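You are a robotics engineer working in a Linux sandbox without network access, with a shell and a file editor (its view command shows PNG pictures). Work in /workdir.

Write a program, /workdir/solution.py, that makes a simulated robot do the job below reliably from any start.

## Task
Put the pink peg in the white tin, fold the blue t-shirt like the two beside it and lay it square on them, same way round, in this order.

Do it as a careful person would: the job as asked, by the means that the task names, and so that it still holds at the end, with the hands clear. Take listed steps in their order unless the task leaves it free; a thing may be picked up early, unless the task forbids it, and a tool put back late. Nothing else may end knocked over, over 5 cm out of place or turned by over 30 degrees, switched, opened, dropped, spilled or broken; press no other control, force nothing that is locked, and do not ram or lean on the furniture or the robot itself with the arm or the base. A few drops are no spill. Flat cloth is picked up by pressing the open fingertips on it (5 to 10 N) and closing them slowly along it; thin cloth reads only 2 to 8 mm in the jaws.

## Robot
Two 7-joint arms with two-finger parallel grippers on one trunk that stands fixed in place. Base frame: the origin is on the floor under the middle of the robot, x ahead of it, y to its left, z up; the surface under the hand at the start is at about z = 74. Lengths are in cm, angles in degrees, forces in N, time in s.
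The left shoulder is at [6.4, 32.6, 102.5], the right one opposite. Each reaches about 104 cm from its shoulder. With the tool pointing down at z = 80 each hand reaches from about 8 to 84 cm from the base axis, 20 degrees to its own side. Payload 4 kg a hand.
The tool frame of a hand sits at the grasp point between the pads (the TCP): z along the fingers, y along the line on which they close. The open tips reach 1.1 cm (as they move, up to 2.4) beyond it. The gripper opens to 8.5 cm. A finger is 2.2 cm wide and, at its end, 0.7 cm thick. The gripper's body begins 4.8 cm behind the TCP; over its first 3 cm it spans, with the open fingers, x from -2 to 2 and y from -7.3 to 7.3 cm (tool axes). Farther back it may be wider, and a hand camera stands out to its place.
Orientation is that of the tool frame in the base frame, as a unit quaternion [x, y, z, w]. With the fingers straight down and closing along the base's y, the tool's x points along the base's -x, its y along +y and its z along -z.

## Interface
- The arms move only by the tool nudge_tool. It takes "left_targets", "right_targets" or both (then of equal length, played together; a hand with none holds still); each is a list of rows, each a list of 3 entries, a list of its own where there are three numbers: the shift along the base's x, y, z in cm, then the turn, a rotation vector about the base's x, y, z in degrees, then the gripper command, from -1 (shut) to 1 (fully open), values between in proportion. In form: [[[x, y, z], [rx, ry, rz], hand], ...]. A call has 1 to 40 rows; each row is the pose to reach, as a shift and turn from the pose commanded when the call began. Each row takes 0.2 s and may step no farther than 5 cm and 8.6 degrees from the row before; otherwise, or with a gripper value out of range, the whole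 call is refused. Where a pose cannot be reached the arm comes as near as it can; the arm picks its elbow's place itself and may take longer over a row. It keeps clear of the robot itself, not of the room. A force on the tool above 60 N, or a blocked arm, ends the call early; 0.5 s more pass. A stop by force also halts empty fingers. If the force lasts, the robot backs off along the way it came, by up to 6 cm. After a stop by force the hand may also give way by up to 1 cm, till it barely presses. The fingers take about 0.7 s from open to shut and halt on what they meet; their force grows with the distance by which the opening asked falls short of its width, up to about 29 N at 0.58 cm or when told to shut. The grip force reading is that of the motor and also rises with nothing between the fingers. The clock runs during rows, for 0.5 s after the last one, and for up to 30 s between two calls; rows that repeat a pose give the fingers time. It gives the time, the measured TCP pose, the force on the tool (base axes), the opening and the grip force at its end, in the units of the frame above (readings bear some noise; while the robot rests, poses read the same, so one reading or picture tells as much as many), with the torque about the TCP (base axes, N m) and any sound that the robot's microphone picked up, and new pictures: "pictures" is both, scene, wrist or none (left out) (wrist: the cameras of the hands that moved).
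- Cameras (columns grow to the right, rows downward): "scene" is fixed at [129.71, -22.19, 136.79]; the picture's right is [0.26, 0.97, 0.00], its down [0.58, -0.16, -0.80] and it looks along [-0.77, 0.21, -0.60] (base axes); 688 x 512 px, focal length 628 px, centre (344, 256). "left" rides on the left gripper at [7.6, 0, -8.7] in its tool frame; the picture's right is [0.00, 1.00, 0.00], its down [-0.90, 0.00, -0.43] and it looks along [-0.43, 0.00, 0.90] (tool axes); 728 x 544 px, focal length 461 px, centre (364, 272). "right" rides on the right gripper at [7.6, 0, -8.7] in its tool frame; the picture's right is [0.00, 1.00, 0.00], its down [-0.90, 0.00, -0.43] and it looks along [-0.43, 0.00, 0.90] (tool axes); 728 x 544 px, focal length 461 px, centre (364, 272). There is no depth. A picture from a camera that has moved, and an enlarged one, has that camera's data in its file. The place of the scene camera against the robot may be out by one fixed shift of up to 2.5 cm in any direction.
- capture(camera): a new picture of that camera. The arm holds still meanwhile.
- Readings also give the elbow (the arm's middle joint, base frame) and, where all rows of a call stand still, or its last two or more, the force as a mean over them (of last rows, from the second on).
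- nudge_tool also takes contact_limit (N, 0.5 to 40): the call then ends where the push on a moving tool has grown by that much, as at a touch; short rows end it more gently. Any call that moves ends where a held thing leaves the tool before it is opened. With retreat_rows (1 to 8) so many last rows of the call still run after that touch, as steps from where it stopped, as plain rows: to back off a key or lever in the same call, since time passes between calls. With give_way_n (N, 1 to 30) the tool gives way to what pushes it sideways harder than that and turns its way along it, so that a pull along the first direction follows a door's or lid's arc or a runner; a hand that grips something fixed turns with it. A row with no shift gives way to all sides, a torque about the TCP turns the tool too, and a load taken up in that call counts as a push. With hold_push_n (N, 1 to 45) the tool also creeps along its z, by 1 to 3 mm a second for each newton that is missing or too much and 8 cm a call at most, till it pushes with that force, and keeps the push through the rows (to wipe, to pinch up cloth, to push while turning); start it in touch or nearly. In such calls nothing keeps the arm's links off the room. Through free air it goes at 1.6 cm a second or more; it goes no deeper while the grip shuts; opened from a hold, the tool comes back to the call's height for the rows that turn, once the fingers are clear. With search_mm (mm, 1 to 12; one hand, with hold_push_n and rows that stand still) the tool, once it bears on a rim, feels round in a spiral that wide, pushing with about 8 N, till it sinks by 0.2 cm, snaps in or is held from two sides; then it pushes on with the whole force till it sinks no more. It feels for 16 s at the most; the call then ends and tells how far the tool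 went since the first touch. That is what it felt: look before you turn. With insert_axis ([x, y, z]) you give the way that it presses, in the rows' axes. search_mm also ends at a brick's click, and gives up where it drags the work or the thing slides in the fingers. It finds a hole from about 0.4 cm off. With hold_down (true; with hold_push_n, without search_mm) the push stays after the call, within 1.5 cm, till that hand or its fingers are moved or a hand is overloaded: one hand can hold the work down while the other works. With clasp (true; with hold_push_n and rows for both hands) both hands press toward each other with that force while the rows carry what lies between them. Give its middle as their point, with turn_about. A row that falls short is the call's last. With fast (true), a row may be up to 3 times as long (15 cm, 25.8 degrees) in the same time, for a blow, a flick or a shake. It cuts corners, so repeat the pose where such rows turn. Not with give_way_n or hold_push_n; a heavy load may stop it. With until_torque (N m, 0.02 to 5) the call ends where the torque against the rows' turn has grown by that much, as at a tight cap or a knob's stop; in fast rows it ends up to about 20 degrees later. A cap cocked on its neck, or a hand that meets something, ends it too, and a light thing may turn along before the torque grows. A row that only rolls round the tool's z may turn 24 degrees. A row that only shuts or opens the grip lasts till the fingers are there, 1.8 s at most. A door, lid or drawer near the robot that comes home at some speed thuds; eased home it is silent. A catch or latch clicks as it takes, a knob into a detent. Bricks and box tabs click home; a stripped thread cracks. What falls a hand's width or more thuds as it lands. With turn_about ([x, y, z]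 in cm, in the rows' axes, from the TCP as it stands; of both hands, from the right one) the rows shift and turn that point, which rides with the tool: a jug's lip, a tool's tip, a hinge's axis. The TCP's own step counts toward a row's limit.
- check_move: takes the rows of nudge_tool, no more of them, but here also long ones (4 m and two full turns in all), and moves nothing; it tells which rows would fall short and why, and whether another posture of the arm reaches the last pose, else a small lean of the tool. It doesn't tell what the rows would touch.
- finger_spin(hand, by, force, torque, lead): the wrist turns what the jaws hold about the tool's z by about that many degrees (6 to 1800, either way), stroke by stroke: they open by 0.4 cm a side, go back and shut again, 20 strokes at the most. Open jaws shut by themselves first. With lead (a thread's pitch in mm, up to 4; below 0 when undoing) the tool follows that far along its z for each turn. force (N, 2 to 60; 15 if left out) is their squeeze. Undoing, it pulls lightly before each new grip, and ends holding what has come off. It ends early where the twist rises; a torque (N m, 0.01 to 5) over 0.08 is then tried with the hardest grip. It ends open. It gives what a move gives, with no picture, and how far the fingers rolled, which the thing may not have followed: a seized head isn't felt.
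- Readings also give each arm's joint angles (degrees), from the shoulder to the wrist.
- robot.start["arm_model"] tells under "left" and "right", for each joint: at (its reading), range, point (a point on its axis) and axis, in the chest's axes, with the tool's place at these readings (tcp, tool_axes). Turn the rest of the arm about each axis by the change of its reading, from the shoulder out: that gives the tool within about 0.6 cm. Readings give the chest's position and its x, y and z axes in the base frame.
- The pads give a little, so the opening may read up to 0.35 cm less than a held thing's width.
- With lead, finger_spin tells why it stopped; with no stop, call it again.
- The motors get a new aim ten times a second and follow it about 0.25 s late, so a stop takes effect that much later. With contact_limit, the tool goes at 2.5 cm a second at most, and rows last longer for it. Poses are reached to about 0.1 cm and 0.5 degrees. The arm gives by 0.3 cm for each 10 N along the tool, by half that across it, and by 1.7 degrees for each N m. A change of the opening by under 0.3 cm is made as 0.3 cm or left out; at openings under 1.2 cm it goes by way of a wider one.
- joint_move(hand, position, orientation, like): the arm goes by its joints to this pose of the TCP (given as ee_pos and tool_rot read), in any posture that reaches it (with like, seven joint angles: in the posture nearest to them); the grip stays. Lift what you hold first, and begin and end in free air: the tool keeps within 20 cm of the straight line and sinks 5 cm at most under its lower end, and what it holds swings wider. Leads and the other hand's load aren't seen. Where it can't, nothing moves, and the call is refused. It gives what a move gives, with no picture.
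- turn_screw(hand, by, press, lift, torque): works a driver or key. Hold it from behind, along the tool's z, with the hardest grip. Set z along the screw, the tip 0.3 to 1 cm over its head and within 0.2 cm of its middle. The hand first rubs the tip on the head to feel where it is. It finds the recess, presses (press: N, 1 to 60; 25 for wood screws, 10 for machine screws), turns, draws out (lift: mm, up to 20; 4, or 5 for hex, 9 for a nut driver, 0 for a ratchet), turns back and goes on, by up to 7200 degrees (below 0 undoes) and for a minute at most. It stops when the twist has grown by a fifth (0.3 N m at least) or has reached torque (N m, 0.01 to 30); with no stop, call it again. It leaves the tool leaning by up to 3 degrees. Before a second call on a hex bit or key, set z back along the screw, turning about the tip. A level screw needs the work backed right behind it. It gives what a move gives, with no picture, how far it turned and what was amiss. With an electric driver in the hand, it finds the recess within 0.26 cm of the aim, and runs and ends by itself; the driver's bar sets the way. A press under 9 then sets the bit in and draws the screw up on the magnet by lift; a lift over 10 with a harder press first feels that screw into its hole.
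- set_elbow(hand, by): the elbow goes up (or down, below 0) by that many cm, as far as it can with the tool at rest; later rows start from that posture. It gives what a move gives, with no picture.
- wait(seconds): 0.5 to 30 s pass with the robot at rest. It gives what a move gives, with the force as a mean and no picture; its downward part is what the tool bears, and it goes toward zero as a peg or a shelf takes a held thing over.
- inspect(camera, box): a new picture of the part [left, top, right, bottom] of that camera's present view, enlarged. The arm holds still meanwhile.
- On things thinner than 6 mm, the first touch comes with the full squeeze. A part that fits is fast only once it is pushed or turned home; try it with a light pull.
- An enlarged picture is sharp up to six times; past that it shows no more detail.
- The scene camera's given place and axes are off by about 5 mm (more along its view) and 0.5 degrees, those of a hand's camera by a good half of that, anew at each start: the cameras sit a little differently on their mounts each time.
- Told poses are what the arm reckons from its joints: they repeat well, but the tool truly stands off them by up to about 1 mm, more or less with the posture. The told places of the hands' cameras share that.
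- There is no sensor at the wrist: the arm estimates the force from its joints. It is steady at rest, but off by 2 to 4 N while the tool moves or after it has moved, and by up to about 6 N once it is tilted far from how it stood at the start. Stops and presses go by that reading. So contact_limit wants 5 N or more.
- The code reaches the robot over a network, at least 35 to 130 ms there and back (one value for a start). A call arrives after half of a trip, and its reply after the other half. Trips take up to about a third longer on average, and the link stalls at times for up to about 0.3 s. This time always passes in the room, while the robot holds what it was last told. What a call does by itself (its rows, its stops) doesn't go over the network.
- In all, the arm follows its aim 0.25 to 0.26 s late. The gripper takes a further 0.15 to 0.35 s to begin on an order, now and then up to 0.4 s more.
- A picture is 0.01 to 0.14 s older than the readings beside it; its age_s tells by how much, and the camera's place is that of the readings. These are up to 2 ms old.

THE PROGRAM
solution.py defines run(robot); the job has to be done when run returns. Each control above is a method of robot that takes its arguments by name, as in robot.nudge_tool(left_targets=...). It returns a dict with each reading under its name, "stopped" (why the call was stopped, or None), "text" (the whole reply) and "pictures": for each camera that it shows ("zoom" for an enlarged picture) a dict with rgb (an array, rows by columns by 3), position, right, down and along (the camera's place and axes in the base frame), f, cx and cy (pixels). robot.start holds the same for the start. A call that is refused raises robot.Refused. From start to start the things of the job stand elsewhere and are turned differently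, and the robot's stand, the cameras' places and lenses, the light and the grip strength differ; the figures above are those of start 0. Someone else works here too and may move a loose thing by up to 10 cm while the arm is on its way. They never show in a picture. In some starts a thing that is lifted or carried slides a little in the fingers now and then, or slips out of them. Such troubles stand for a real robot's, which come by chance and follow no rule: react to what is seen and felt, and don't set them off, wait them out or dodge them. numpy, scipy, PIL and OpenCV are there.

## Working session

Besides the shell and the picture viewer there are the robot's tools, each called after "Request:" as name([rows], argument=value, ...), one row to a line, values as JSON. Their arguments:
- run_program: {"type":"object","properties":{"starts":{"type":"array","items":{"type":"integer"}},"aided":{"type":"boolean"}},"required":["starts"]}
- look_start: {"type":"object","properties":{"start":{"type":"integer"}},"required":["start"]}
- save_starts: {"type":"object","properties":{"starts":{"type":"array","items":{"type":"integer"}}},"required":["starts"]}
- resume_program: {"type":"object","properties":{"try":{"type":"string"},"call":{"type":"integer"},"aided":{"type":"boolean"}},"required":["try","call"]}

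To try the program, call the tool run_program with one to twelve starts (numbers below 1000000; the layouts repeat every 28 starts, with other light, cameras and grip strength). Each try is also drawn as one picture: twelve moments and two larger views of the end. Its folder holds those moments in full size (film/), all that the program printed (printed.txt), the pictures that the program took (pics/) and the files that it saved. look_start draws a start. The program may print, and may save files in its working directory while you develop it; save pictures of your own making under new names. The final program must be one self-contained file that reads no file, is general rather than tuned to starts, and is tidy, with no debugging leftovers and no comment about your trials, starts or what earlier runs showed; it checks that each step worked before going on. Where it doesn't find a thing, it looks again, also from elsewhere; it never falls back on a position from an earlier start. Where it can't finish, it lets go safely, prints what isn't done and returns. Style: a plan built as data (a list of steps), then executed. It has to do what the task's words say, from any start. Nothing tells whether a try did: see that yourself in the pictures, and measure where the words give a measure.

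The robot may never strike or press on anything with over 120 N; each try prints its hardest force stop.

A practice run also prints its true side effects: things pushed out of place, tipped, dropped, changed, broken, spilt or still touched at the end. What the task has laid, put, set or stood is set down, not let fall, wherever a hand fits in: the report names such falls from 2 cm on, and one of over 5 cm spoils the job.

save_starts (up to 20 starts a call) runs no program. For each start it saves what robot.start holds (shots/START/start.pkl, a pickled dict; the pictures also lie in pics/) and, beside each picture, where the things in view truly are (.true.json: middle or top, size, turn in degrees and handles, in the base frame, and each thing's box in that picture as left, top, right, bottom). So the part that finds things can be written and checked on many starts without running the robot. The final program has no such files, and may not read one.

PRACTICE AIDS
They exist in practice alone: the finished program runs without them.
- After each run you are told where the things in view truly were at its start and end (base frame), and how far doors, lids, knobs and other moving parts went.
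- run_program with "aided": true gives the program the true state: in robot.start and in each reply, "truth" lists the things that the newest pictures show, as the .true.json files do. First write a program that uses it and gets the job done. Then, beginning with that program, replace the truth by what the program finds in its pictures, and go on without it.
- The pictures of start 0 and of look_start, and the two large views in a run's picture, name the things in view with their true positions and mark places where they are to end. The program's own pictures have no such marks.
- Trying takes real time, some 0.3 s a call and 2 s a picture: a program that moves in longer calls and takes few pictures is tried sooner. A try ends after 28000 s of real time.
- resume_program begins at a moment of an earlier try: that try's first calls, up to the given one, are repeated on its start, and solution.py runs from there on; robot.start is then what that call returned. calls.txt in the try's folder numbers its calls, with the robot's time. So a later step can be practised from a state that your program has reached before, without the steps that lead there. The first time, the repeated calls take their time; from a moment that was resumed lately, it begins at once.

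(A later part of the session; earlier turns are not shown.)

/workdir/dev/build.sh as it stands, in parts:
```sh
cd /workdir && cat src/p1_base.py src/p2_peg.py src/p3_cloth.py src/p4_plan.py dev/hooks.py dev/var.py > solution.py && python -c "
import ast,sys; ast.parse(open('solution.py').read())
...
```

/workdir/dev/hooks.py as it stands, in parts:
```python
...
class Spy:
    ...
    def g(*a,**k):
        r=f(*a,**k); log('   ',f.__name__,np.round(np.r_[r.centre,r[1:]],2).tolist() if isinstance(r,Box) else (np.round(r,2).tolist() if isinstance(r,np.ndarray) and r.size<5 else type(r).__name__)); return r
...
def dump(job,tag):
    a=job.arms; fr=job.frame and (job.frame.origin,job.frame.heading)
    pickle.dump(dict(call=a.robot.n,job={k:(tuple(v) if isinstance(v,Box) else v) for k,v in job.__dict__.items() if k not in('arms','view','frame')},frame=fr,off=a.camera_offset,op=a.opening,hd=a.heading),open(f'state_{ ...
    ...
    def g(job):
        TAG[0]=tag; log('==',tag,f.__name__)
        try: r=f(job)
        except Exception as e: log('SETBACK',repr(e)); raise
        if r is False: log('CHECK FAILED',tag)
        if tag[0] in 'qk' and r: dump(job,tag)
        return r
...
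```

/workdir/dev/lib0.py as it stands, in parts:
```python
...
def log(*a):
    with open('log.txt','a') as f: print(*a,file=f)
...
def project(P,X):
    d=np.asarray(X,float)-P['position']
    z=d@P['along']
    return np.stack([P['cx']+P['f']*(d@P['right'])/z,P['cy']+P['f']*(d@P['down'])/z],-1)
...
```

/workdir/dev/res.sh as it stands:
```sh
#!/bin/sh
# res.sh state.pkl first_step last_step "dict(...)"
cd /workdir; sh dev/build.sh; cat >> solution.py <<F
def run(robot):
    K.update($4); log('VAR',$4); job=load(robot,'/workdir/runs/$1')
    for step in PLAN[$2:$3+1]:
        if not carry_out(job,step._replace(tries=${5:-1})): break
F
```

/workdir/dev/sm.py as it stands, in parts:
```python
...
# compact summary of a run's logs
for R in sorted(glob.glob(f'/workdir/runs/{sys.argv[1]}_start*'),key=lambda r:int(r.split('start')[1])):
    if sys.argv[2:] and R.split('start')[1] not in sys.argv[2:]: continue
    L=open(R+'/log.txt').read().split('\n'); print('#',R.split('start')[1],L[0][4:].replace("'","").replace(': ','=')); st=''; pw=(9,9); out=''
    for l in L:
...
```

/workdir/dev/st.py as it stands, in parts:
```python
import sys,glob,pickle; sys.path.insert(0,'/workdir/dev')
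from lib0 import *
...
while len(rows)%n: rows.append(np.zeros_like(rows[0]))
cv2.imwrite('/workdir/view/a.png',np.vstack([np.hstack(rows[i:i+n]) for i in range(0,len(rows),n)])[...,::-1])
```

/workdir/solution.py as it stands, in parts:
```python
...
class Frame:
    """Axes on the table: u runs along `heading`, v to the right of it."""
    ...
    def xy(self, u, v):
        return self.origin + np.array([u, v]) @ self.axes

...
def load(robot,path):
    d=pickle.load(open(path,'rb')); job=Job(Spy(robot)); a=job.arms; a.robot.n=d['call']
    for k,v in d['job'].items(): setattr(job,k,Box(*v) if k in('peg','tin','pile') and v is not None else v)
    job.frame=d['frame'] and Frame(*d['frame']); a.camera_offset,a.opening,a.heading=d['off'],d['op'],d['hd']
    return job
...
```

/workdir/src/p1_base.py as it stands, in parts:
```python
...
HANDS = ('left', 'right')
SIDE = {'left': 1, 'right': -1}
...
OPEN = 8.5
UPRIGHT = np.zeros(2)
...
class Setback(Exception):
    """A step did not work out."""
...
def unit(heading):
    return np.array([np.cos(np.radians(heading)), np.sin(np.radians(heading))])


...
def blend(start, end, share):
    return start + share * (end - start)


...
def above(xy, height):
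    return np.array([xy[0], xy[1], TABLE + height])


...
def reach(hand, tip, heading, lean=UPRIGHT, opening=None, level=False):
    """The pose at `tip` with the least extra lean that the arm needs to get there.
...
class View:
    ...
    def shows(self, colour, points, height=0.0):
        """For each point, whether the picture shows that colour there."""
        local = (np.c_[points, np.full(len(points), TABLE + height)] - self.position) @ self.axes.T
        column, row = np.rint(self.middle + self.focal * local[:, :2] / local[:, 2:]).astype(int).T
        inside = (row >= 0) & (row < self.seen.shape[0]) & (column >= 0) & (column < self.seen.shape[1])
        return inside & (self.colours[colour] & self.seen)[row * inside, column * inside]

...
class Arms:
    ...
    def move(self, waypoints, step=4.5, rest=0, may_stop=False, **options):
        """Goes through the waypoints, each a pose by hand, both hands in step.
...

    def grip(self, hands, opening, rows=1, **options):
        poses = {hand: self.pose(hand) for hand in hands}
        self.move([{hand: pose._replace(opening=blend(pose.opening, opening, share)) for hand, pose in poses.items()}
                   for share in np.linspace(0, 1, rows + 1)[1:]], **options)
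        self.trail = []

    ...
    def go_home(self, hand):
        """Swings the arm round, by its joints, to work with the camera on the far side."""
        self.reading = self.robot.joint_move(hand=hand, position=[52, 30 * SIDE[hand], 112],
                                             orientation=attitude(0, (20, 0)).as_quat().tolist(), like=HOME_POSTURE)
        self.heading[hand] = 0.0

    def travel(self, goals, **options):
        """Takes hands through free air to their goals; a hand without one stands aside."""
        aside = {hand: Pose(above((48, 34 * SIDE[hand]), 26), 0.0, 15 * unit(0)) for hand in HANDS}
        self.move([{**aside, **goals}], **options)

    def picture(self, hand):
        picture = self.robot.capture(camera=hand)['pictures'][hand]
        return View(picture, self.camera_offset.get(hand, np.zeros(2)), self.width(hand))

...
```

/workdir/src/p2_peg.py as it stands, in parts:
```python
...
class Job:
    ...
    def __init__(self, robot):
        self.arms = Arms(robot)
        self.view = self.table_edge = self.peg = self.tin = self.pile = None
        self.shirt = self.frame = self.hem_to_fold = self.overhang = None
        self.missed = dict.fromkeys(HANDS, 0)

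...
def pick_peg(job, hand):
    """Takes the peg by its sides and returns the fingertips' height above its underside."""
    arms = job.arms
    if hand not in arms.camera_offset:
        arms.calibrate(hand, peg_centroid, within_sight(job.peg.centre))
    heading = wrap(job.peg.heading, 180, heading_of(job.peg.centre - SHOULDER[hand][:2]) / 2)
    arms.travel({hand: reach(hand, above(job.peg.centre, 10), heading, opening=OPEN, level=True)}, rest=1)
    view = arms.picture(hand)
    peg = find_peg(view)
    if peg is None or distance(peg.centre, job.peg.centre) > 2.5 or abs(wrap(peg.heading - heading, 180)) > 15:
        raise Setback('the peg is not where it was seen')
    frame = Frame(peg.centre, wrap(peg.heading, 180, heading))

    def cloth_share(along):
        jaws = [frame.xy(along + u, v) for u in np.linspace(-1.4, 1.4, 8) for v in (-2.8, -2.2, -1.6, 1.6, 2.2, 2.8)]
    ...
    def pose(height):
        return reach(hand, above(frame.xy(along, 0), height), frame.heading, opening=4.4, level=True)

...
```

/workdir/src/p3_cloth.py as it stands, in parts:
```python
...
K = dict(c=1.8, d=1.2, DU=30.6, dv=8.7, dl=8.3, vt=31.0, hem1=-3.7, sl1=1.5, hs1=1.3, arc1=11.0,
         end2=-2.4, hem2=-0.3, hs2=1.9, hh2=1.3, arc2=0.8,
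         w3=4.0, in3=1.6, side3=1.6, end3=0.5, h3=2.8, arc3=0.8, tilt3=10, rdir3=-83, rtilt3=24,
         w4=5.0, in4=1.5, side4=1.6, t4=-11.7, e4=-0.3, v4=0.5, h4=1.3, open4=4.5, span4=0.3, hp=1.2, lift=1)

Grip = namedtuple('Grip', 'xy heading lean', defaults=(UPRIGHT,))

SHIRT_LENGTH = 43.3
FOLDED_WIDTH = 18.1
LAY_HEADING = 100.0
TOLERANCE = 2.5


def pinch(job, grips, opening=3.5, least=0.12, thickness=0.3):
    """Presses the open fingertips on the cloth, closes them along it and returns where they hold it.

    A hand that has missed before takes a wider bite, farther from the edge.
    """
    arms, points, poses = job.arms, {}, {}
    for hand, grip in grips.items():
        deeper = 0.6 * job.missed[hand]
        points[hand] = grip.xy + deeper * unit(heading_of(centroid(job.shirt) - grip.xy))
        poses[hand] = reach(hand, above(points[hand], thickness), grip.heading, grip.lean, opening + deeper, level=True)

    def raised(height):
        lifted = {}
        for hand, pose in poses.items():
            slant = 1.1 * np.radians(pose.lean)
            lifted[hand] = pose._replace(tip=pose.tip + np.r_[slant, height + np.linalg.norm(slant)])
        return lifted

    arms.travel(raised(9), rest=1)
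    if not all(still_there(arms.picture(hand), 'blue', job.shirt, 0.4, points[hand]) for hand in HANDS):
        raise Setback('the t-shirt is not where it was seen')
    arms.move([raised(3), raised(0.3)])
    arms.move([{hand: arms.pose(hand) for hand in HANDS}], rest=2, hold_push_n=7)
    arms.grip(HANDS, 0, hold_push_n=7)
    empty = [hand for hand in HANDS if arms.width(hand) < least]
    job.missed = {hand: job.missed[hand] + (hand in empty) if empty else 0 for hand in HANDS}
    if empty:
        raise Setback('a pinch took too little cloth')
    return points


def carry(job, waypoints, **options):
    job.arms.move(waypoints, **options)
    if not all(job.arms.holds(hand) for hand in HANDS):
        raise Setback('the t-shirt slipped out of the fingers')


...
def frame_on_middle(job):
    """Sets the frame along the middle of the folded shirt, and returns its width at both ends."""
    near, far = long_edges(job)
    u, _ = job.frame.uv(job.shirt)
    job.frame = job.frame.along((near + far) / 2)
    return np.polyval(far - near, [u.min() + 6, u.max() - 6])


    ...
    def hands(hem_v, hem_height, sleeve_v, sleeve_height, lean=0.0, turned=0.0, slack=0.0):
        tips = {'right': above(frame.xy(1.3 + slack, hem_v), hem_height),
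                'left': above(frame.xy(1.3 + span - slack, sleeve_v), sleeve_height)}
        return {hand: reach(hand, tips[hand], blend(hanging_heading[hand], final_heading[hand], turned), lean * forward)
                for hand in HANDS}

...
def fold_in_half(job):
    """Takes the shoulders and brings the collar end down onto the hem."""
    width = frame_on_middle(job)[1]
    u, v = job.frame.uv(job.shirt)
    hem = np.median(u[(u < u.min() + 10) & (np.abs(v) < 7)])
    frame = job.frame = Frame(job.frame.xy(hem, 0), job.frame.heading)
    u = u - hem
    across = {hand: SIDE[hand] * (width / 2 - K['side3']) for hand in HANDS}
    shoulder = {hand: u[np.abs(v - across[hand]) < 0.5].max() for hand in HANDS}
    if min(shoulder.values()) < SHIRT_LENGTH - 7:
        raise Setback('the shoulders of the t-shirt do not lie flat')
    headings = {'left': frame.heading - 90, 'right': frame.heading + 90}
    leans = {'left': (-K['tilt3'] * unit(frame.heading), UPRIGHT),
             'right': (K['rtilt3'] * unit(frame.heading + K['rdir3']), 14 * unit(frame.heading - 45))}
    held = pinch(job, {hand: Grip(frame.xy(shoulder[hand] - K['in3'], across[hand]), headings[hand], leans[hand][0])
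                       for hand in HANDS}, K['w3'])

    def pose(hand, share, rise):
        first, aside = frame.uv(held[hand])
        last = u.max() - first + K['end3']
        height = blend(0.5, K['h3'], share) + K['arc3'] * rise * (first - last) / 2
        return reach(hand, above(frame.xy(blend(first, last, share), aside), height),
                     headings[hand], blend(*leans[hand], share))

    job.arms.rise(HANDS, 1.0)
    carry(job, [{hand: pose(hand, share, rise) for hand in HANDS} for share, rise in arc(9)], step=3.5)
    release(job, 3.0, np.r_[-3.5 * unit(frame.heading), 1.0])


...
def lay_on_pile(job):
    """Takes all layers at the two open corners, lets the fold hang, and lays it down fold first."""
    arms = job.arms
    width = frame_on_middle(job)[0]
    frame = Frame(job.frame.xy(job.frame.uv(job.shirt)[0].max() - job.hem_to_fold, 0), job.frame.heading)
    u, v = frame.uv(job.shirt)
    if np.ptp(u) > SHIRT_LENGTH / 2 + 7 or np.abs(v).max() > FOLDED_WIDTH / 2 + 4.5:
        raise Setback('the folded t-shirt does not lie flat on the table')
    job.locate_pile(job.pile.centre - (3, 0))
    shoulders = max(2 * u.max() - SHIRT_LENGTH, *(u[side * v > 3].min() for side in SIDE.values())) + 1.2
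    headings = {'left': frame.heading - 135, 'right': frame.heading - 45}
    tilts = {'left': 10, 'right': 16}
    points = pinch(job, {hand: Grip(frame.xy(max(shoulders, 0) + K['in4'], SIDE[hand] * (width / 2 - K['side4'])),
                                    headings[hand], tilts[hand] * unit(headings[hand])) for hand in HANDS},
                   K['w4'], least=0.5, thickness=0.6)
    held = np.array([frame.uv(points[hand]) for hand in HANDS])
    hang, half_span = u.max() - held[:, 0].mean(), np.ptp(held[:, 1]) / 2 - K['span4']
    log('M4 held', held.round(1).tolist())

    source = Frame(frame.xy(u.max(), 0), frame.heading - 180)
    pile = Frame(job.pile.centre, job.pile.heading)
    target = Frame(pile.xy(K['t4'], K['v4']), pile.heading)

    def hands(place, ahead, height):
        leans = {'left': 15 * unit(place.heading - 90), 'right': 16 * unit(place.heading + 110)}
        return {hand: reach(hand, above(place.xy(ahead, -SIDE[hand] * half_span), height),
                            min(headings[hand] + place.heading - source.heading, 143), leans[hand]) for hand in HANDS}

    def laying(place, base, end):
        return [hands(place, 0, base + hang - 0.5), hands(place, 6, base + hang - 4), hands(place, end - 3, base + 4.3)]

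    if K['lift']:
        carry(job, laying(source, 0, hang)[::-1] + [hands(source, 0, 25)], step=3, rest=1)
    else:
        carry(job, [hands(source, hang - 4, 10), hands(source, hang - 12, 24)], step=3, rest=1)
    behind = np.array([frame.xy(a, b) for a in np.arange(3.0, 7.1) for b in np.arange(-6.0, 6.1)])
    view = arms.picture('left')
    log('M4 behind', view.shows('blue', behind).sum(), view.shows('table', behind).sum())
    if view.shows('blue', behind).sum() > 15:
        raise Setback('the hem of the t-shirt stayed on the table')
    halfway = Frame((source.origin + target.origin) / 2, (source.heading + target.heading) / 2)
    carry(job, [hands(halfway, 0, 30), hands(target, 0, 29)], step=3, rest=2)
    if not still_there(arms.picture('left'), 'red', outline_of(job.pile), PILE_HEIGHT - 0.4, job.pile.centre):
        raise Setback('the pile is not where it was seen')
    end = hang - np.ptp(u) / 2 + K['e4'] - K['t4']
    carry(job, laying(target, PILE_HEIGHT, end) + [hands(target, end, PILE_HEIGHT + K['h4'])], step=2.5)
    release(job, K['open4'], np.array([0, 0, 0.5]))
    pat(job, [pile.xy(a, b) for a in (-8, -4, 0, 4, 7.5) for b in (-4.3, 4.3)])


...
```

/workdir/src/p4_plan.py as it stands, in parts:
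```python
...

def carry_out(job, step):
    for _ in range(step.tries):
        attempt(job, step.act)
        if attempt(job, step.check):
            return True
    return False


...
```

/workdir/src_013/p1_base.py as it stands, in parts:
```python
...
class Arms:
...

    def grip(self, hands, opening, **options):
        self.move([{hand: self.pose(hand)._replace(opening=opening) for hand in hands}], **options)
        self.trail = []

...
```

View /workdir/view/out.png

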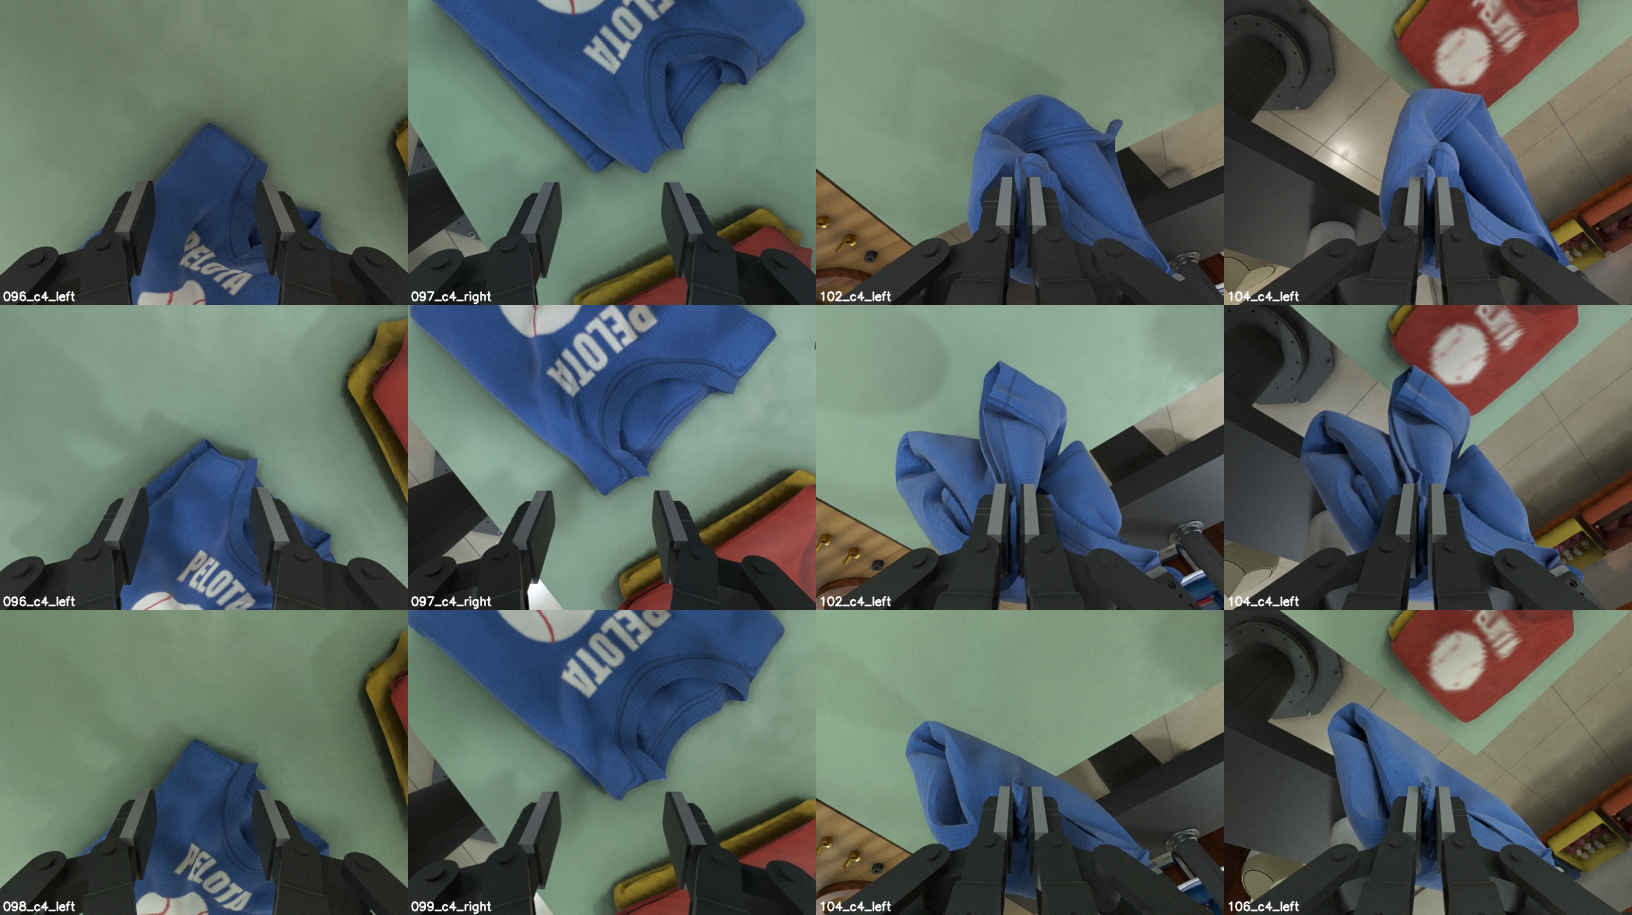

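```bash
cd /workdir && cat > dev/ov.py <<'E'
import sys,glob,re,pickle; sys.path.insert(0,'/workdir/dev'); sys.path.insert(0,'/workdir')
from lib0 import *
import solution as S
ims=[]; res=.055
for R in sorted(glob.glob(f'/workdir/runs/{sys.argv[1]}_start*'),key=lambda r:int(r.split('start')[1])):
    if sys.argv[2:] and R.split('start')[1] not in sys.argv[2:]: continue
    try: k2=pickle.load(open(R+'/state_k2.pkl','rb')); k3=pickle.load(open(R+'/state_k3.pkl','rb'))
    except Exception: continue
    f=sorted(glob.glob(R+'/[01]*_k3_*.pkl'))[-1]; P=pickle.load(open(f,'rb')); h=f[:-4].split('_')[-1]
    P['position']=np.array(P['position'])+k3['off'].get(h,np.zeros(2))@np.array([P['right'],P['down']])
    fr=S.Frame(*k3['frame']); us=np.arange(-5,10,res); vs=np.arange(13,-13,-res)
    X=fr.origin+us[:,None,None]*fr.axes[0]+vs[None,:,None]*fr.axes[1]
    uv=project(P,np.concatenate([X,np.full(X.shape[:2]+(1,),74.8)],-1)).astype(np.float32)
    im=cv2.remap(P['rgb'],uv[...,0],uv[...,1],cv2.INTER_CUBIC); im=np.clip(im*(190/np.percentile(im,90)),0,255).astype(np.uint8)
    px=lambda p:np.c_[(13-fr.uv(p)[1])/res,(fr.uv(p)[0]+5)/res].astype(np.int32)
    cv2.polylines(im,[px(k2['job']['shirt'])],True,(255,255,0),1)
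    L=open(R+'/log.txt').read(); m=re.findall(r'M4 held (.*)',L)
    if m:
        for (u,v),s in zip(eval(m[0]),(1,-1)):
            w=float((re.findall(r'M4 bites (.*)',L) or ['5 5'])[0].split()[s<0]); c=np.array([u,v]); a=np.array([1,s])/2**.5; b=np.array([1,-s])/2**.5
            for k in(1,-1): cv2.polylines(im,[px(np.array([fr.xy(*(c+a*k*(w/2+i)+b*j)) for i,j in((0,-1.1),(0,1.1),(.7,1.1),(.7,-1.1))]))],True,(255,0,0),1)
    cv2.putText(im,R.split('start')[-1],(5,20),0,.6,(0,0,0),2); ims.append(im)
while len(ims)%3: ims.append(ims[0]*0)
cv2.imwrite('/workdir/view/a.png',np.vstack([np.hstack(ims[i:i+3]) for i in range(0,len(ims),3)])[...,::-1])
E
python dev/ov.py 017; for s in 13 14 20; do echo $s; grep -E ' mv | jm |==' runs/017_start$s/log.txt | sed -E 's/.*== /== /; s/ mv.*\|r (\[[^]]*\]).*j=(\[[^]]*\]).*/ \1 \2/' | sed -n '/p2/,/c3/p' | awk 'NR%2==0 || /==/' | tr '\n' ';' | cut -c1-1500; echo; done
```

```text
13
== p2 put_peg_in_tin;28 [39.9,-4.8,118.9] [27,24,-52,64,44,109,-106];32 [42.2,-6.8,86.2] [6,40,-48,100,35,55,-80];35 [42.2,-7.2,76.6] [11,48,-38,106,45,42,-89];37 [42.3,-7.3,84.7] [6,41,-46,102,37,52,-82];40 [72.2,-34.4,84.3] [-18,70,-61,46,56,85,69];43 [72.2,-34.5,77.0] [-19,75,-60,50,58,78,67];45 [72.2,-34.4,87.0] [-18,68,-62,44,55,88,70];== q2 peg_in_tin;46 [64.9,-34.5,118.9] [-33,30,-62,60,35,79,-18];== c1 spread_and_fold_first_side;48 [44.9,-28.0,118.9] [-72,-17,-58,91,-20,74,14];52 [46.5,-0.0,85.8] [-99,-50,-115,99,-50,50,-15];56 [46.7,-0.1,76.6] [-104,-57,-123,102,-61,41,-7];58 [46.8,-0.2,82.2] [-101,-53,-117,100,-54,48,-11];60 [41.8,-11.9,77.8] [-124,-45,-136,111,-46,43,60];62 [50.9,-10.5,77.5] [-138,-48,-149,93,-31,47,102];64 [55.3,-9.7,87.0] [-138,-45,-146,79,-26,64,96];== k1 first_side_folded;65 [47.4,-34.0,102.2] [-125,-18,-103,106,-27,58,31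];== c2 fold_second_side;67 [67.6,-8.0,85.6] [-150,-61,-148,46,-28,79,97];71 [67.6,-7.8,76.5] [-149,-67,-148,49,-31,70,99];73 [67.6,-8.0,77.1] [-149,-67,-148,50,-32,71,100];75 [61.1,-9.6,77.6] [-143,-58,-146,70,-32,61,105];77 [56.7,-10.8,87.2] [-140,-46,-144,77,-28,66,104];== k2 second_side_folded;78 [47.4,-34.0,102.2] [-123,-20,-99,105,-30,60,34];== c3 fold_in_half;

14
== p2 put_peg_in_tin;28 [40.5,-6.9,118.8] [22,22,-55,67,43,107,-105];32 [42.8,-8.9,86.2] [2,40,-49,102,36,55,-80];35 [42.6,-9.3,76.6] [7,49,-40,107,46,42,-89];37 [42.6,-9.2,84.7] [2,41,-48,104,38,53,-82];40 [72.1,-34.7,84.2] [-19,70,-62,46,57,85,68];43 [72.1,-34.7,77.0] [-20,75,-61,50,60,79,66];45 [72.2,-34.8,87.1] [-18,68,-62,44,55,88,70];== q2 peg_in_tin;46 [64.9,-34.7,118.9] [-34,30,-64,60,36,79,-19];== c1 spread_and_fold_first_side;48 [44.9,-28.0,119.0] [-72,-17,-57,91,-20,74,14];52 [49.2,-4.2,85.8] [-106,-46,-118,103,-53,44,-2];56 [49.5,-4.1,76.7] [-112,-54,-128,106,-66,34,7];58 [49.6,-4.2,82.5] [-107,-50,-121,105,-58,40,1];60 [41.7,-11.4,77.7] [-123,-45,-137,111,-45,43,59];62 [51.2,-9.7,77.5] [-137,-49,-150,92,-31,48,100];64 [55.6,-9.0,87.1] [-139,-45,-146,78,-26,64,95];== k1 first_side_folded;65 [47.4,-34.0,102.2] [-125,-18,-104,105,-26,58,30];== c2 fold_second_side;67 [67.3,-6.8,85.6] [-149,-62,-148,44,-28,80,94];71 [67.3,-6.8,76.6] [-148,-67,-148,49,-32,71,96];73 [67.3,-6.8,77.4] [-148,-67,-148,48,-32,72,96];75 [59.5,-8.6,77.7] [-141,-57,-146,73,-33,59,103];77 [55.2,-9.6,87.2] [-137,-45,-143,79,-28,65,101];== k2 second_side_folded;78 [47.4,-34.0,102.1] [-123,-20,-99,106,-30,60,33];== c3 fold_in_half;

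20
== p2 put_peg_in_tin;30 [39.2,-1.7,118.9] [34,27,-50,59,46,112,-109];34 [41.5,-3.8,86.2] [11,41,-46,98,34,56,-83];37 [41.9,-4.2,76.6] [15,49,-37,102,42,43,-90];39 [42.0,-4.2,84.6] [11,42,-44,99,36,54,-85];42 [72.3,-24.5,84.2] [-8,70,-60,44,55,85,62];45 [72.4,-24.4,77.0] [-9,75,-57,48,56,78,60];47 [72.4,-24.5,87.0] [-8,68,-59,41,54,88,63];== q2 peg_in_tin;48 [64.8,-24.5,119.0] [-17,30,-56,58,37,81,-28];== c1 spread_and_fold_first_side;50 [45.0,-28.0,118.9] [-56,-12,-51,92,-12,70,6];54 [44.5,5.9,85.8] [28,44,-37,89,42,53,-88];58 [44.6,5.9,76.6] [31,51,-31,94,49,42,-95];60 [44.7,5.9,82.5] [29,46,-34,91,44,48,-90];62 [41.7,-4.9,77.8] [9,51,-47,103,49,48,-36];64 [51.0,-3.3,77.4] [4,64,-58,85,58,64,25];66 [55.4,-2.5,86.9] [6,60,-62,70,52,78,36];== k1 first_side_folded;67 [47.4,-34.0,102.2] [-55,15,-65,105,19,55,-16];== c2 fold_second_side;69 [67.0,-1.5,85.6] [15,71,-58,35,53,89,60];73 [67.0,-1.5,76.6] [13,77,-58,40,57,80,58];75 [67.0,-1.5,77.3] [13,77,-58,40,56,81,58];77 [61.0,-3.0,77.5] [8,70,-57,61,56,73,46];79 [56.7,-4.2,87.0] [4,60,-62,69,52,79,43];== k2 second_side_folded;80 [47.4,-34.0,102.3] [-54,14,-63,105,18,54,-15];== c3 fold_in_half;
```

View /workdir/view/a.png

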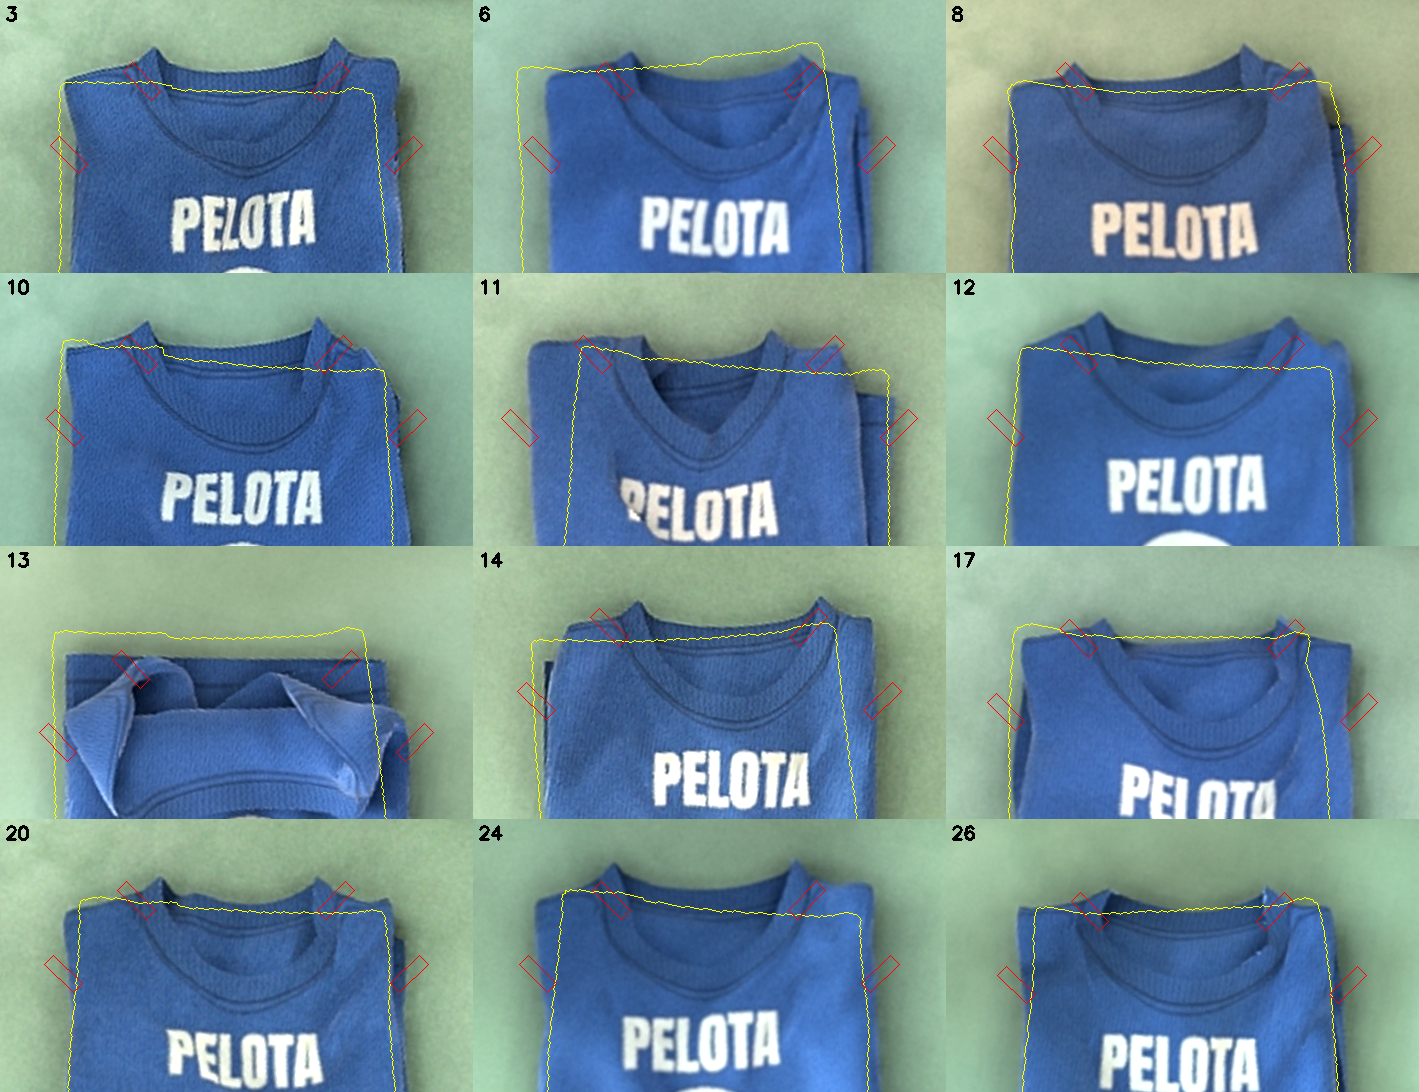

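```bash
cd /workdir && cat > dev/jr.py <<'E'
import sys,glob,re,numpy as np,collections
D=collections.defaultdict(list)
for R in [r for a in sys.argv[1:] for r in glob.glob(f'/workdir/runs/{a}_start*')]:
    if R.endswith(('017_start13','017_start14')): continue
    st=''
    for l in open(R+'/log.txt'):
        if l.startswith('=='): st=l[3:5]
        j=re.findall(r'j=(\[[^]]*\])',l)
        if len(j)==2:
            for h,x in zip('LR',j): D[st,h].append(eval(x))
for (st,h),v in sorted(D.items()):
    v=np.array(v); print(st,h,' '.join(f'{a:4d}..{b:<4d}' for a,b in zip(v.min(0),v.max(0))))
E
python dev/jr.py 013 017 010; python -c "
import pickle;s=pickle.load(open('shots/0/start.pkl','rb'));print([j['range'] for j in s['arm_model']['right']['joints']] if 'joints' in s['arm_model']['right'] else s['arm_model']['right'])" | cut -c1-400
```

```text
c1 L  -44..36      6..89   -102..14     13..139   -11..105    18..94   -148..8   
c1 R  -87..42    -20..69   -119..-14    32..110   -15..71     25..92   -125..48  
c2 L  -34..14     22..86   -100..-4     16..121     4..86     30..98    -58..68  
c2 R  -58..24     11..82    -70..-52    14..106    12..64     53..95    -19..75  
c3 L  -59..41      9..80    -83..10     25..106   -19..74     37..96    -71..14  
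c3 R  -30..67     45..83    -88..-31    16..113    26..87     37..88     28..132 
c4 L  -63..61      6..82   -108..31     16..108   -29..80     44..107  -120..21  
c4 R -131..39    -45..81   -147..36     48..114   -66..68     14..100   -66..154 
k1 L  -33..33    -13..31   -107..-4     76..93     -3..56     72..100   -80..-12 
k1 R  -61..-48    12..23    -80..-54   105..106    13..31     53..59    -29..-11 
k2 L  -51..28    -20..27   -105..-12    76..93    -16..52     71..96    -77..-2  
k2 R  -62..-45    10..22    -79..-50   105..106    11..29     53..58    -27..-9  
k3 L  -62..59     -3..51   -108..11     68..107     0..60     52..86    -62..2   
k3 R  -50..39      6..23    -57..-5     61..107     0..38     52..88    -66..1   
k4 L  -63..51      6..51   -108..23     74..107    -4..60     52..86    -57..6   
k4 R -126..41    -17..20   -106..36     67..106   -25..37     53..88    -66..30  
p0 L  -52..-38   -15..12    -54..-15    86..106   -19..14     52..76    -16..37  
p0 R  -41..16      9..36    -66..-24    69..106     8..33     52..86    -61..144 
p1 L  -69..47    -15..65    -78..1      45..122   -25..52     23..95   -104..86  
p1 R  -42..4       9..13    -60..-42    77..106     8..33     52..84    -61..-6  
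p2 L  -44..11      6..10    -48..14    105..108    -3..11     52..53     -9..5   
p2 R  -80..39    -28..78   -119..-28    26..112    -6..64     28..113  -110..79  
q1 L  -48..11      6..10    -48..14     80..107    -3..11     52..69     -9..4   
q1 R  -41..16     -8..25    -73..-45    60..106     8..39     53..89    -72..-8  
q2 L  -44..11      6..10    -48..14    106..107    -3..10     52..53     -8..5   
q2 R  -34..-6      3..32    -68..-45    55..84     21..40     76..82    -46..-14 
{'at': [0.34, 31.75, -36.17, 76.11, 18.47, 78.03, 143.84], 'range': [[-175.0, 175.0], [-126.0, 126.0], [-175.0, 175.0], [2.0, 145.0], [-175.0, 175.0], [-117.0, 117.0], [-175.0, 175.0]], 'point': [[6.0, -33.0, -12.84], [6.0, -33.54, 0.0], [17.08, -34.11, 17.89], [27.82, -33.53, 35.98], [43.95, -20.98, 31.83], [52.3, -14.84, 29.63], [52.27, -14.83, 12.88]], 'axis': [[0.0, 0.0, 1.0], [-0.006, 1.0, 0.
```

```bash
cd /workdir && python - <<'E'
p='src/p1_base.py'; s=open(p).read()
s=s.replace("""    def grip(self, hands, opening, rows=1, **options):
        poses = {hand: self.pose(hand) for hand in hands}
        self.move([{hand: pose._replace(opening=blend(pose.opening, opening, share)) for hand, pose in poses.items()}
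                   for share in np.linspace(0, 1, rows + 1)[1:]], **options)
""","""    def grip(self, hands, opening, **options):
        self.move([{hand: self.pose(hand)._replace(opening=opening) for hand in hands}], **options)
""")
s=s.replace("""    def picture(self, hand):
""",'''    def approach(self, goals):
        """Takes hands to their goals by way of the home posture, since a shoulder may turn over while looking."""
        for hand in goals:
            self.go_home(hand)
        self.travel(goals, rest=1)

    def picture(self, hand):
''')
open(p,'w').write(s)
p='src/p2_peg.py'; s=open(p).read()
s=s.replace("arms.travel({hand: reach(hand, above(job.peg.centre, 10), heading, opening=OPEN, level=True)}, rest=1)","arms.approach({hand: reach(hand, above(job.peg.centre, 10), heading, opening=OPEN, level=True)})")
s=s.replace("self.shirt = self.frame = self.hem_to_fold = self.overhang = None\n        self.missed = dict.fromkeys(HANDS, 0)","self.shirt = self.frame = self.hem_width = self.hem_to_fold = self.overhang = None\n        self.misses = []")
open(p,'w').write(s)
p='src/p4_plan.py'; s=open(p).read()
s=s.replace("def carry_out(job, step):\n","def carry_out(job, step):\n    job.misses = []\n")
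open(p,'w').write(s)
p='src/p3_cloth.py'; s=open(p).read()
s=s.replace("end3=0.5","end3=1.3").replace("w4=5.0, in4=1.5, side4=1.6, t4=-11.7, e4=-0.3, v4=0.5,","in4=1.55, t4=-11.7, e4=-0.3, v4=0.1,").replace(", lift=1)",")")
s=s.replace("Grip = namedtuple('Grip', 'xy heading lean', defaults=(UPRIGHT,))","Grip = namedtuple('Grip', 'xy heading lean opening', defaults=(UPRIGHT, 3.5))")
s=s.replace("def pinch(job, grips, opening=3.5, least=0.12, thickness=0.3):","def pinch(job, grips, least=0.12, thickness=0.3):")
s=s.replace("deeper = 0.6 * job.missed[hand]","deeper = 0.5 * job.misses.count(hand)")
s=s.replace("""grip.heading, grip.lean, opening + deeper, level=True)""","""grip.heading, grip.lean,
                            min(grip.opening + 2 * deeper, OPEN), level=True)""")
s=s.replace("arms.travel(raised(9), rest=1)","arms.approach(raised(9))")
s=s.replace("""    job.missed = {hand: job.missed[hand] + (hand in empty) if empty else 0 for hand in HANDS}
    if empty:
""","""    if empty:
        job.misses += empty
""")
s=s.replace("""    width = frame_on_middle(job)[1]
    u, v = job.frame.uv(job.shirt)
    hem = np.median(u[(u < u.min() + 10) & (np.abs(v) < 7)])
""","""    job.hem_width, width = frame_on_middle(job)
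    u, v = job.frame.uv(job.shirt)
    hem = np.median(u[(u < u.min() + 10) & (np.abs(v) < 7)]) + DRAWN_IN
""")
s=s.replace("min(shoulder.values()) < SHIRT_LENGTH - 7","min(shoulder.values()) < SHIRT_LENGTH - 8")
s=s.replace("""    held = pinch(job, {hand: Grip(frame.xy(shoulder[hand] - K['in3'], across[hand]), headings[hand], leans[hand][0])
                       for hand in HANDS}, K['w3'])""","""    held = pinch(job, {hand: Grip(frame.xy(shoulder[hand] - K['in3'], across[hand]), headings[hand], leans[hand][0], K['w3'])
                       for hand in HANDS})""")
s=s.replace("FOLDED_WIDTH = 18.1\n","FOLDED_WIDTH = 18.1\nDRAWN_IN = 1.5\n")
a=s.index("    shoulders = max(2 * u.max()"); b=s.index("    source = Frame(")
s=s[:a]+'''    headings = {'left': frame.heading - 135, 'right': frame.heading - 45}

    def corner_grip(hand, tilt):
        """Reaches across the corner: the less the layers agree, the more of it is taken."""
        end = u[np.abs(SIDE[hand] * v - (width / 2 - 2)) < 0.5].min()
        inner = max(0.3, 2 * u.max() - SHIRT_LENGTH + 2.4)
        mismatch = max(inner - end, 0) + max(width - job.hem_width, 0)
        inset = K['in4'] + min(mismatch, 2.0) / 2
        log('M4', hand, 'end', round(end, 1), 'inner', round(inner, 1), 'mis', round(mismatch, 1))
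        return Grip(frame.xy(end + inset, SIDE[hand] * (width / 2 - inset)),
                    headings[hand], tilt * unit(headings[hand]), 3.25 * inset)

    grips = {'left': corner_grip('left', 10), 'right': corner_grip('right', 16)}
    log('M4 bites', *[round(g.opening, 1) for g in grips.values()])
    points = pinch(job, grips, least=0.5, thickness=0.6)
    held = np.array([frame.uv(points[hand]) for hand in HANDS])
    hang = u.max() - held[:, 0].mean()
    log('M4 held', held.round(1).tolist())

'''+s[b:]
a=s.index("    def hands(place, ahead"); b=s.index("    halfway = Frame(")
s=s[:a]+'''    def hands(place, ahead, height):
        leans = {'left': 15 * unit(place.heading - 90), 'right': 16 * unit(place.heading + 110)}
        return {hand: reach(hand, above(place.xy(ahead, SIDE[hand] * K['span4'] - aside), height),
                            min(headings[hand] + place.heading - source.heading, 143), leans[hand])
                for hand, aside in zip(HANDS, held[:, 1])}

    def laying(place, base, end):
        return [hands(place, 0, base + hang - 0.5), hands(place, 6, base + hang - 4),
                hands(place, (end + 3) / 2, base + hang / 2), hands(place, end - 3, base + 4.3)]

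    lifting = laying(source, 0, hang)[::-1]
    carry(job, lifting[:2], step=3, rest=1)
    view = arms.picture('left')
    for hand in HANDS:
        hem = np.array([frame.xy(a, SIDE[hand] * b) for a in np.arange(0.5, 3.6, 0.5) for b in np.arange(2, 8.1, 0.5)])
        log('M4 behind', view.shows('blue', hem).sum(), view.shows('table', hem).sum())
        if view.shows('blue', hem).mean() > K.get('beh', 0.3):
            job.misses.append(hand)
            raise Setback('a corner of the hem stayed on the table')
'''+s[b:]
s=s.replace("carry(job, [hands(halfway, 0, 30), hands(target, 0, 29)], step=3, rest=2)","carry(job, lifting[2:] + [hands(source, 0, 25), hands(halfway, 0, 30), hands(target, 0, 29)], step=3, rest=2)")
open(p,'w').write(s)
E
sed -n '/^def fold_in_half/,/^def over_pile/p' src/p3_cloth.py
```

```text
def fold_in_half(job):
    """Takes the shoulders and brings the collar end down onto the hem."""
    job.hem_width, width = frame_on_middle(job)
    u, v = job.frame.uv(job.shirt)
    hem = np.median(u[(u < u.min() + 10) & (np.abs(v) < 7)]) + DRAWN_IN
    frame = job.frame = Frame(job.frame.xy(hem, 0), job.frame.heading)
    u = u - hem
    across = {hand: SIDE[hand] * (width / 2 - K['side3']) for hand in HANDS}
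    shoulder = {hand: u[np.abs(v - across[hand]) < 0.5].max() for hand in HANDS}
    if min(shoulder.values()) < SHIRT_LENGTH - 8:
        raise Setback('the shoulders of the t-shirt do not lie flat')
    headings = {'left': frame.heading - 90, 'right': frame.heading + 90}
    leans = {'left': (-K['tilt3'] * unit(frame.heading), UPRIGHT),
             'right': (K['rtilt3'] * unit(frame.heading + K['rdir3']), 14 * unit(frame.heading - 45))}
    held = pinch(job, {hand: Grip(frame.xy(shoulder[hand] - K['in3'], across[hand]), headings[hand], leans[hand][0], K['w3'])
                       for hand in HANDS})

    def pose(hand, share, rise):
        first, aside = frame.uv(held[hand])
        last = u.max() - first + K['end3']
        height = blend(0.5, K['h3'], share) + K['arc3'] * rise * (first - last) / 2
        return reach(hand, above(frame.xy(blend(first, last, share), aside), height),
                     headings[hand], blend(*leans[hand], share))

    job.arms.rise(HANDS, 1.0)
    carry(job, [{hand: pose(hand, share, rise) for hand in HANDS} for share, rise in arc(9)], step=3.5)
    release(job, 3.0, np.r_[-3.5 * unit(frame.heading), 1.0])


def folded_in_half(job):
    job.locate_shirt(job.frame.xy(SHIRT_LENGTH / 4, -6))
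    widths = frame_on_middle(job)
    u, v = job.frame.uv(job.shirt)
    log('M3 width', widths.round(1), 'head', round(job.frame.heading, 1), 'v', round(v.min(), 1), round(v.max(), 1), 'u', round(u.min(), 1), round(u.max(), 1))
    job.hem_to_fold = u.max()
    return np.ptp(u) < SHIRT_LENGTH / 2 + 7 and shows_print(job)


def lay_on_pile(job):
    """Takes all layers at the two open corners, lets the fold hang, and lays it down fold first."""
    arms = job.arms
    width = frame_on_middle(job)[0]
    frame = Frame(job.frame.xy(job.frame.uv(job.shirt)[0].max() - job.hem_to_fold, 0), job.frame.heading)
    u, v = frame.uv(job.shirt)
    if np.ptp(u) > SHIRT_LENGTH / 2 + 7 or np.abs(v).max() > FOLDED_WIDTH / 2 + 4.5:
        raise Setback('the folded t-shirt does not lie flat on the table')
    job.locate_pile(job.pile.centre - (3, 0))
    headings = {'left': frame.heading - 135, 'right': frame.heading - 45}

    def corner_grip(hand, tilt):
        """Reaches across the corner: the less the layers agree, the more of it is taken."""
        end = u[np.abs(SIDE[hand] * v - (width / 2 - 2)) < 0.5].min()
        inner = max(0.3, 2 * u.max() - SHIRT_LENGTH + 2.4)
        mismatch = max(inner - end, 0) + max(width - job.hem_width, 0)
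        inset = K['in4'] + min(mismatch, 2.0) / 2
        log('M4', hand, 'end', round(end, 1), 'inner', round(inner, 1), 'mis', round(mismatch, 1))
        return Grip(frame.xy(end + inset, SIDE[hand] * (width / 2 - inset)),
                    headings[hand], tilt * unit(headings[hand]), 3.25 * inset)

    grips = {'left': corner_grip('left', 10), 'right': corner_grip('right', 16)}
    log('M4 bites', *[round(g.opening, 1) for g in grips.values()])
    points = pinch(job, grips, least=0.5, thickness=0.6)
    held = np.array([frame.uv(points[hand]) for hand in HANDS])
    hang = u.max() - held[:, 0].mean()
    log('M4 held', held.round(1).tolist())

    source = Frame(frame.xy(u.max(), 0), frame.heading - 180)
    pile = Frame(job.pile.centre, job.pile.heading)
    target = Frame(pile.xy(K['t4'], K['v4']), pile.heading)

    def hands(place, ahead, height):
        leans = {'left': 15 * unit(place.heading - 90), 'right': 16 * unit(place.heading + 110)}
        return {hand: reach(hand, above(place.xy(ahead, SIDE[hand] * K['span4'] - aside), height),
                            min(headings[hand] + place.heading - source.heading, 143), leans[hand])
                for hand, aside in zip(HANDS, held[:, 1])}

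    def laying(place, base, end):
        return [hands(place, 0, base + hang - 0.5), hands(place, 6, base + hang - 4),
                hands(place, (end + 3) / 2, base + hang / 2), hands(place, end - 3, base + 4.3)]

    lifting = laying(source, 0, hang)[::-1]
    carry(job, lifting[:2], step=3, rest=1)
    view = arms.picture('left')
    for hand in HANDS:
        hem = np.array([frame.xy(a, SIDE[hand] * b) for a in np.arange(0.5, 3.6, 0.5) for b in np.arange(2, 8.1, 0.5)])
        log('M4 behind', view.shows('blue', hem).sum(), view.shows('table', hem).sum())
        if view.shows('blue', hem).mean() > K.get('beh', 0.3):
            job.misses.append(hand)
            raise Setback('a corner of the hem stayed on the table')
    halfway = Frame((source.origin + target.origin) / 2, (source.heading + target.heading) / 2)
    carry(job, lifting[2:] + [hands(source, 0, 25), hands(halfway, 0, 30), hands(target, 0, 29)], step=3, rest=2)
    if not still_there(arms.picture('left'), 'red', outline_of(job.pile), PILE_HEIGHT - 0.4, job.pile.centre):
        raise Setback('the pile is not where it was seen')
    end = hang - np.ptp(u) / 2 + K['e4'] - K['t4']
    carry(job, laying(target, PILE_HEIGHT, end) + [hands(target, end, PILE_HEIGHT + K['h4'])], step=2.5)
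    release(job, K['open4'], np.array([0, 0, 0.5]))
    pat(job, [pile.xy(a, b) for a in (-8, -4, 0, 4, 7.5) for b in (-4.3, 4.3)])


def over_pile(job, xy, height, opening=4.0):
```

```bash
cd /workdir && python - <<'E'
p='src/p1_base.py'; s=open(p).read()
s=s.replace("""for hand in hands}], **options)
        self.trail = []
""","""for hand in hands}], **options)
        self.trail = self.trail[-1:]
""")
open(p,'w').write(s)
p='src/p3_cloth.py'; s=open(p).read()
a=s.index("    def corner_grip("); b=s.index("    log('M4 bites'")
s=s[:a]+'''    ends = {hand: u[np.abs(SIDE[hand] * v - (width / 2 - 2)) < 0.5].min() for hand in HANDS}
    inner = max(0.3, 2 * u.max() - SHIRT_LENGTH + 2.4, *ends.values())
    spread = np.clip(width - job.hem_width, 0, 2)
    depth = K['in4'] + (inner + np.mean(list(ends.values())) + spread) / 2
    log('M4 ends', np.round(list(ends.values()), 1), 'inner', round(inner, 1), 'spread', round(spread, 1))
    insets = {hand: np.clip(depth - ends[hand], K['in4'], 2.6) for hand in HANDS}
    grips = {hand: Grip(frame.xy(depth, SIDE[hand] * (width / 2 - insets[hand])), headings[hand],
                        tilt * unit(headings[hand]), 3.25 * insets[hand]) for hand, tilt in zip(HANDS, (10, 16))}
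'''+s[b:]
open(p,'w').write(s)
E
grep STATE runs/017_start11/log.txt runs/017_start17/log.txt | grep -E 'k[23]'
python - <<'E'
import pickle
for s in(11,17):
    p=f'/workdir/runs/017_start{s}/state_k3.pkl'; d=pickle.load(open(p,'rb')); d['job']['hem_width']=21; pickle.dump(d,open(p[:-4]+'x.pkl','wb'))
E
sh dev/res.sh 017_start11/state_k3x.pkl 6 7 "dict(in4=1.4)" 3
```

```text
runs/017_start11/log.txt:STATE k2 call 79
runs/017_start11/log.txt:STATE k3 call 92
runs/017_start17/log.txt:STATE k2 call 79
runs/017_start17/log.txt:STATE k3 call 92
ok
```

Request:
resume_program(try="017_start11", call=92, aided=true)

```text
start 11: the program ran to its end; ended at 244 s after 25 calls; force stops 0; side effects: none; picture: runs/018_start11/film.png
truly, at the start (base frame, cm): pink peg middle [52.0, 33.2, 74.7], turned -168.0 degrees; pelota tin top [77.2, -24.5, 74.4], turned -90.0 degrees; blue t-shirt middle [60.4, 13.5, 75.0], its own corners (two of the hem, then the upper outer ends) [[52.5, 25.9, 74.2], [43.8, 4.9, 74.2], [68.2, -8.6, 74.3], [59.3, 31.6, 74.1]], the middle of its top edge [76.9, 16.4, 74.2], 58% lying open; folded red t-shirt middle [55.1, -22.2, 77.1], turned -88.0 degrees; folded yellow t-shirt middle [56.2, -21.7, 75.0], turned -90.0 degrees; wing nut middle [48.5, 56.3, 75.2], turned -90.0 degrees; wing nut middle [54.0, 56.3, 75.2], turned -90.0 degrees
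truly, at the end (base frame, cm): pink peg middle [77.4, -25.0, 75.1], turned -91.0 degrees; pelota tin top [77.2, -24.5, 74.4], turned -90.0 degrees; blue t-shirt middle [54.7, -21.9, 79.4], its own corners (two of the hem, then the upper outer ends) [[63.1, -20.3, 79.0], [61.1, -25.1, 78.7], [55.8, -17.0, 80.8], [56.0, -15.2, 79.1]], the middle of its top edge [65.0, -21.0, 78.4], 27% lying open; folded red t-shirt middle [55.1, -22.2, 77.1], turned -88.0 degrees; folded yellow t-shirt middle [56.2, -21.7, 75.0], turned -90.0 degrees
```

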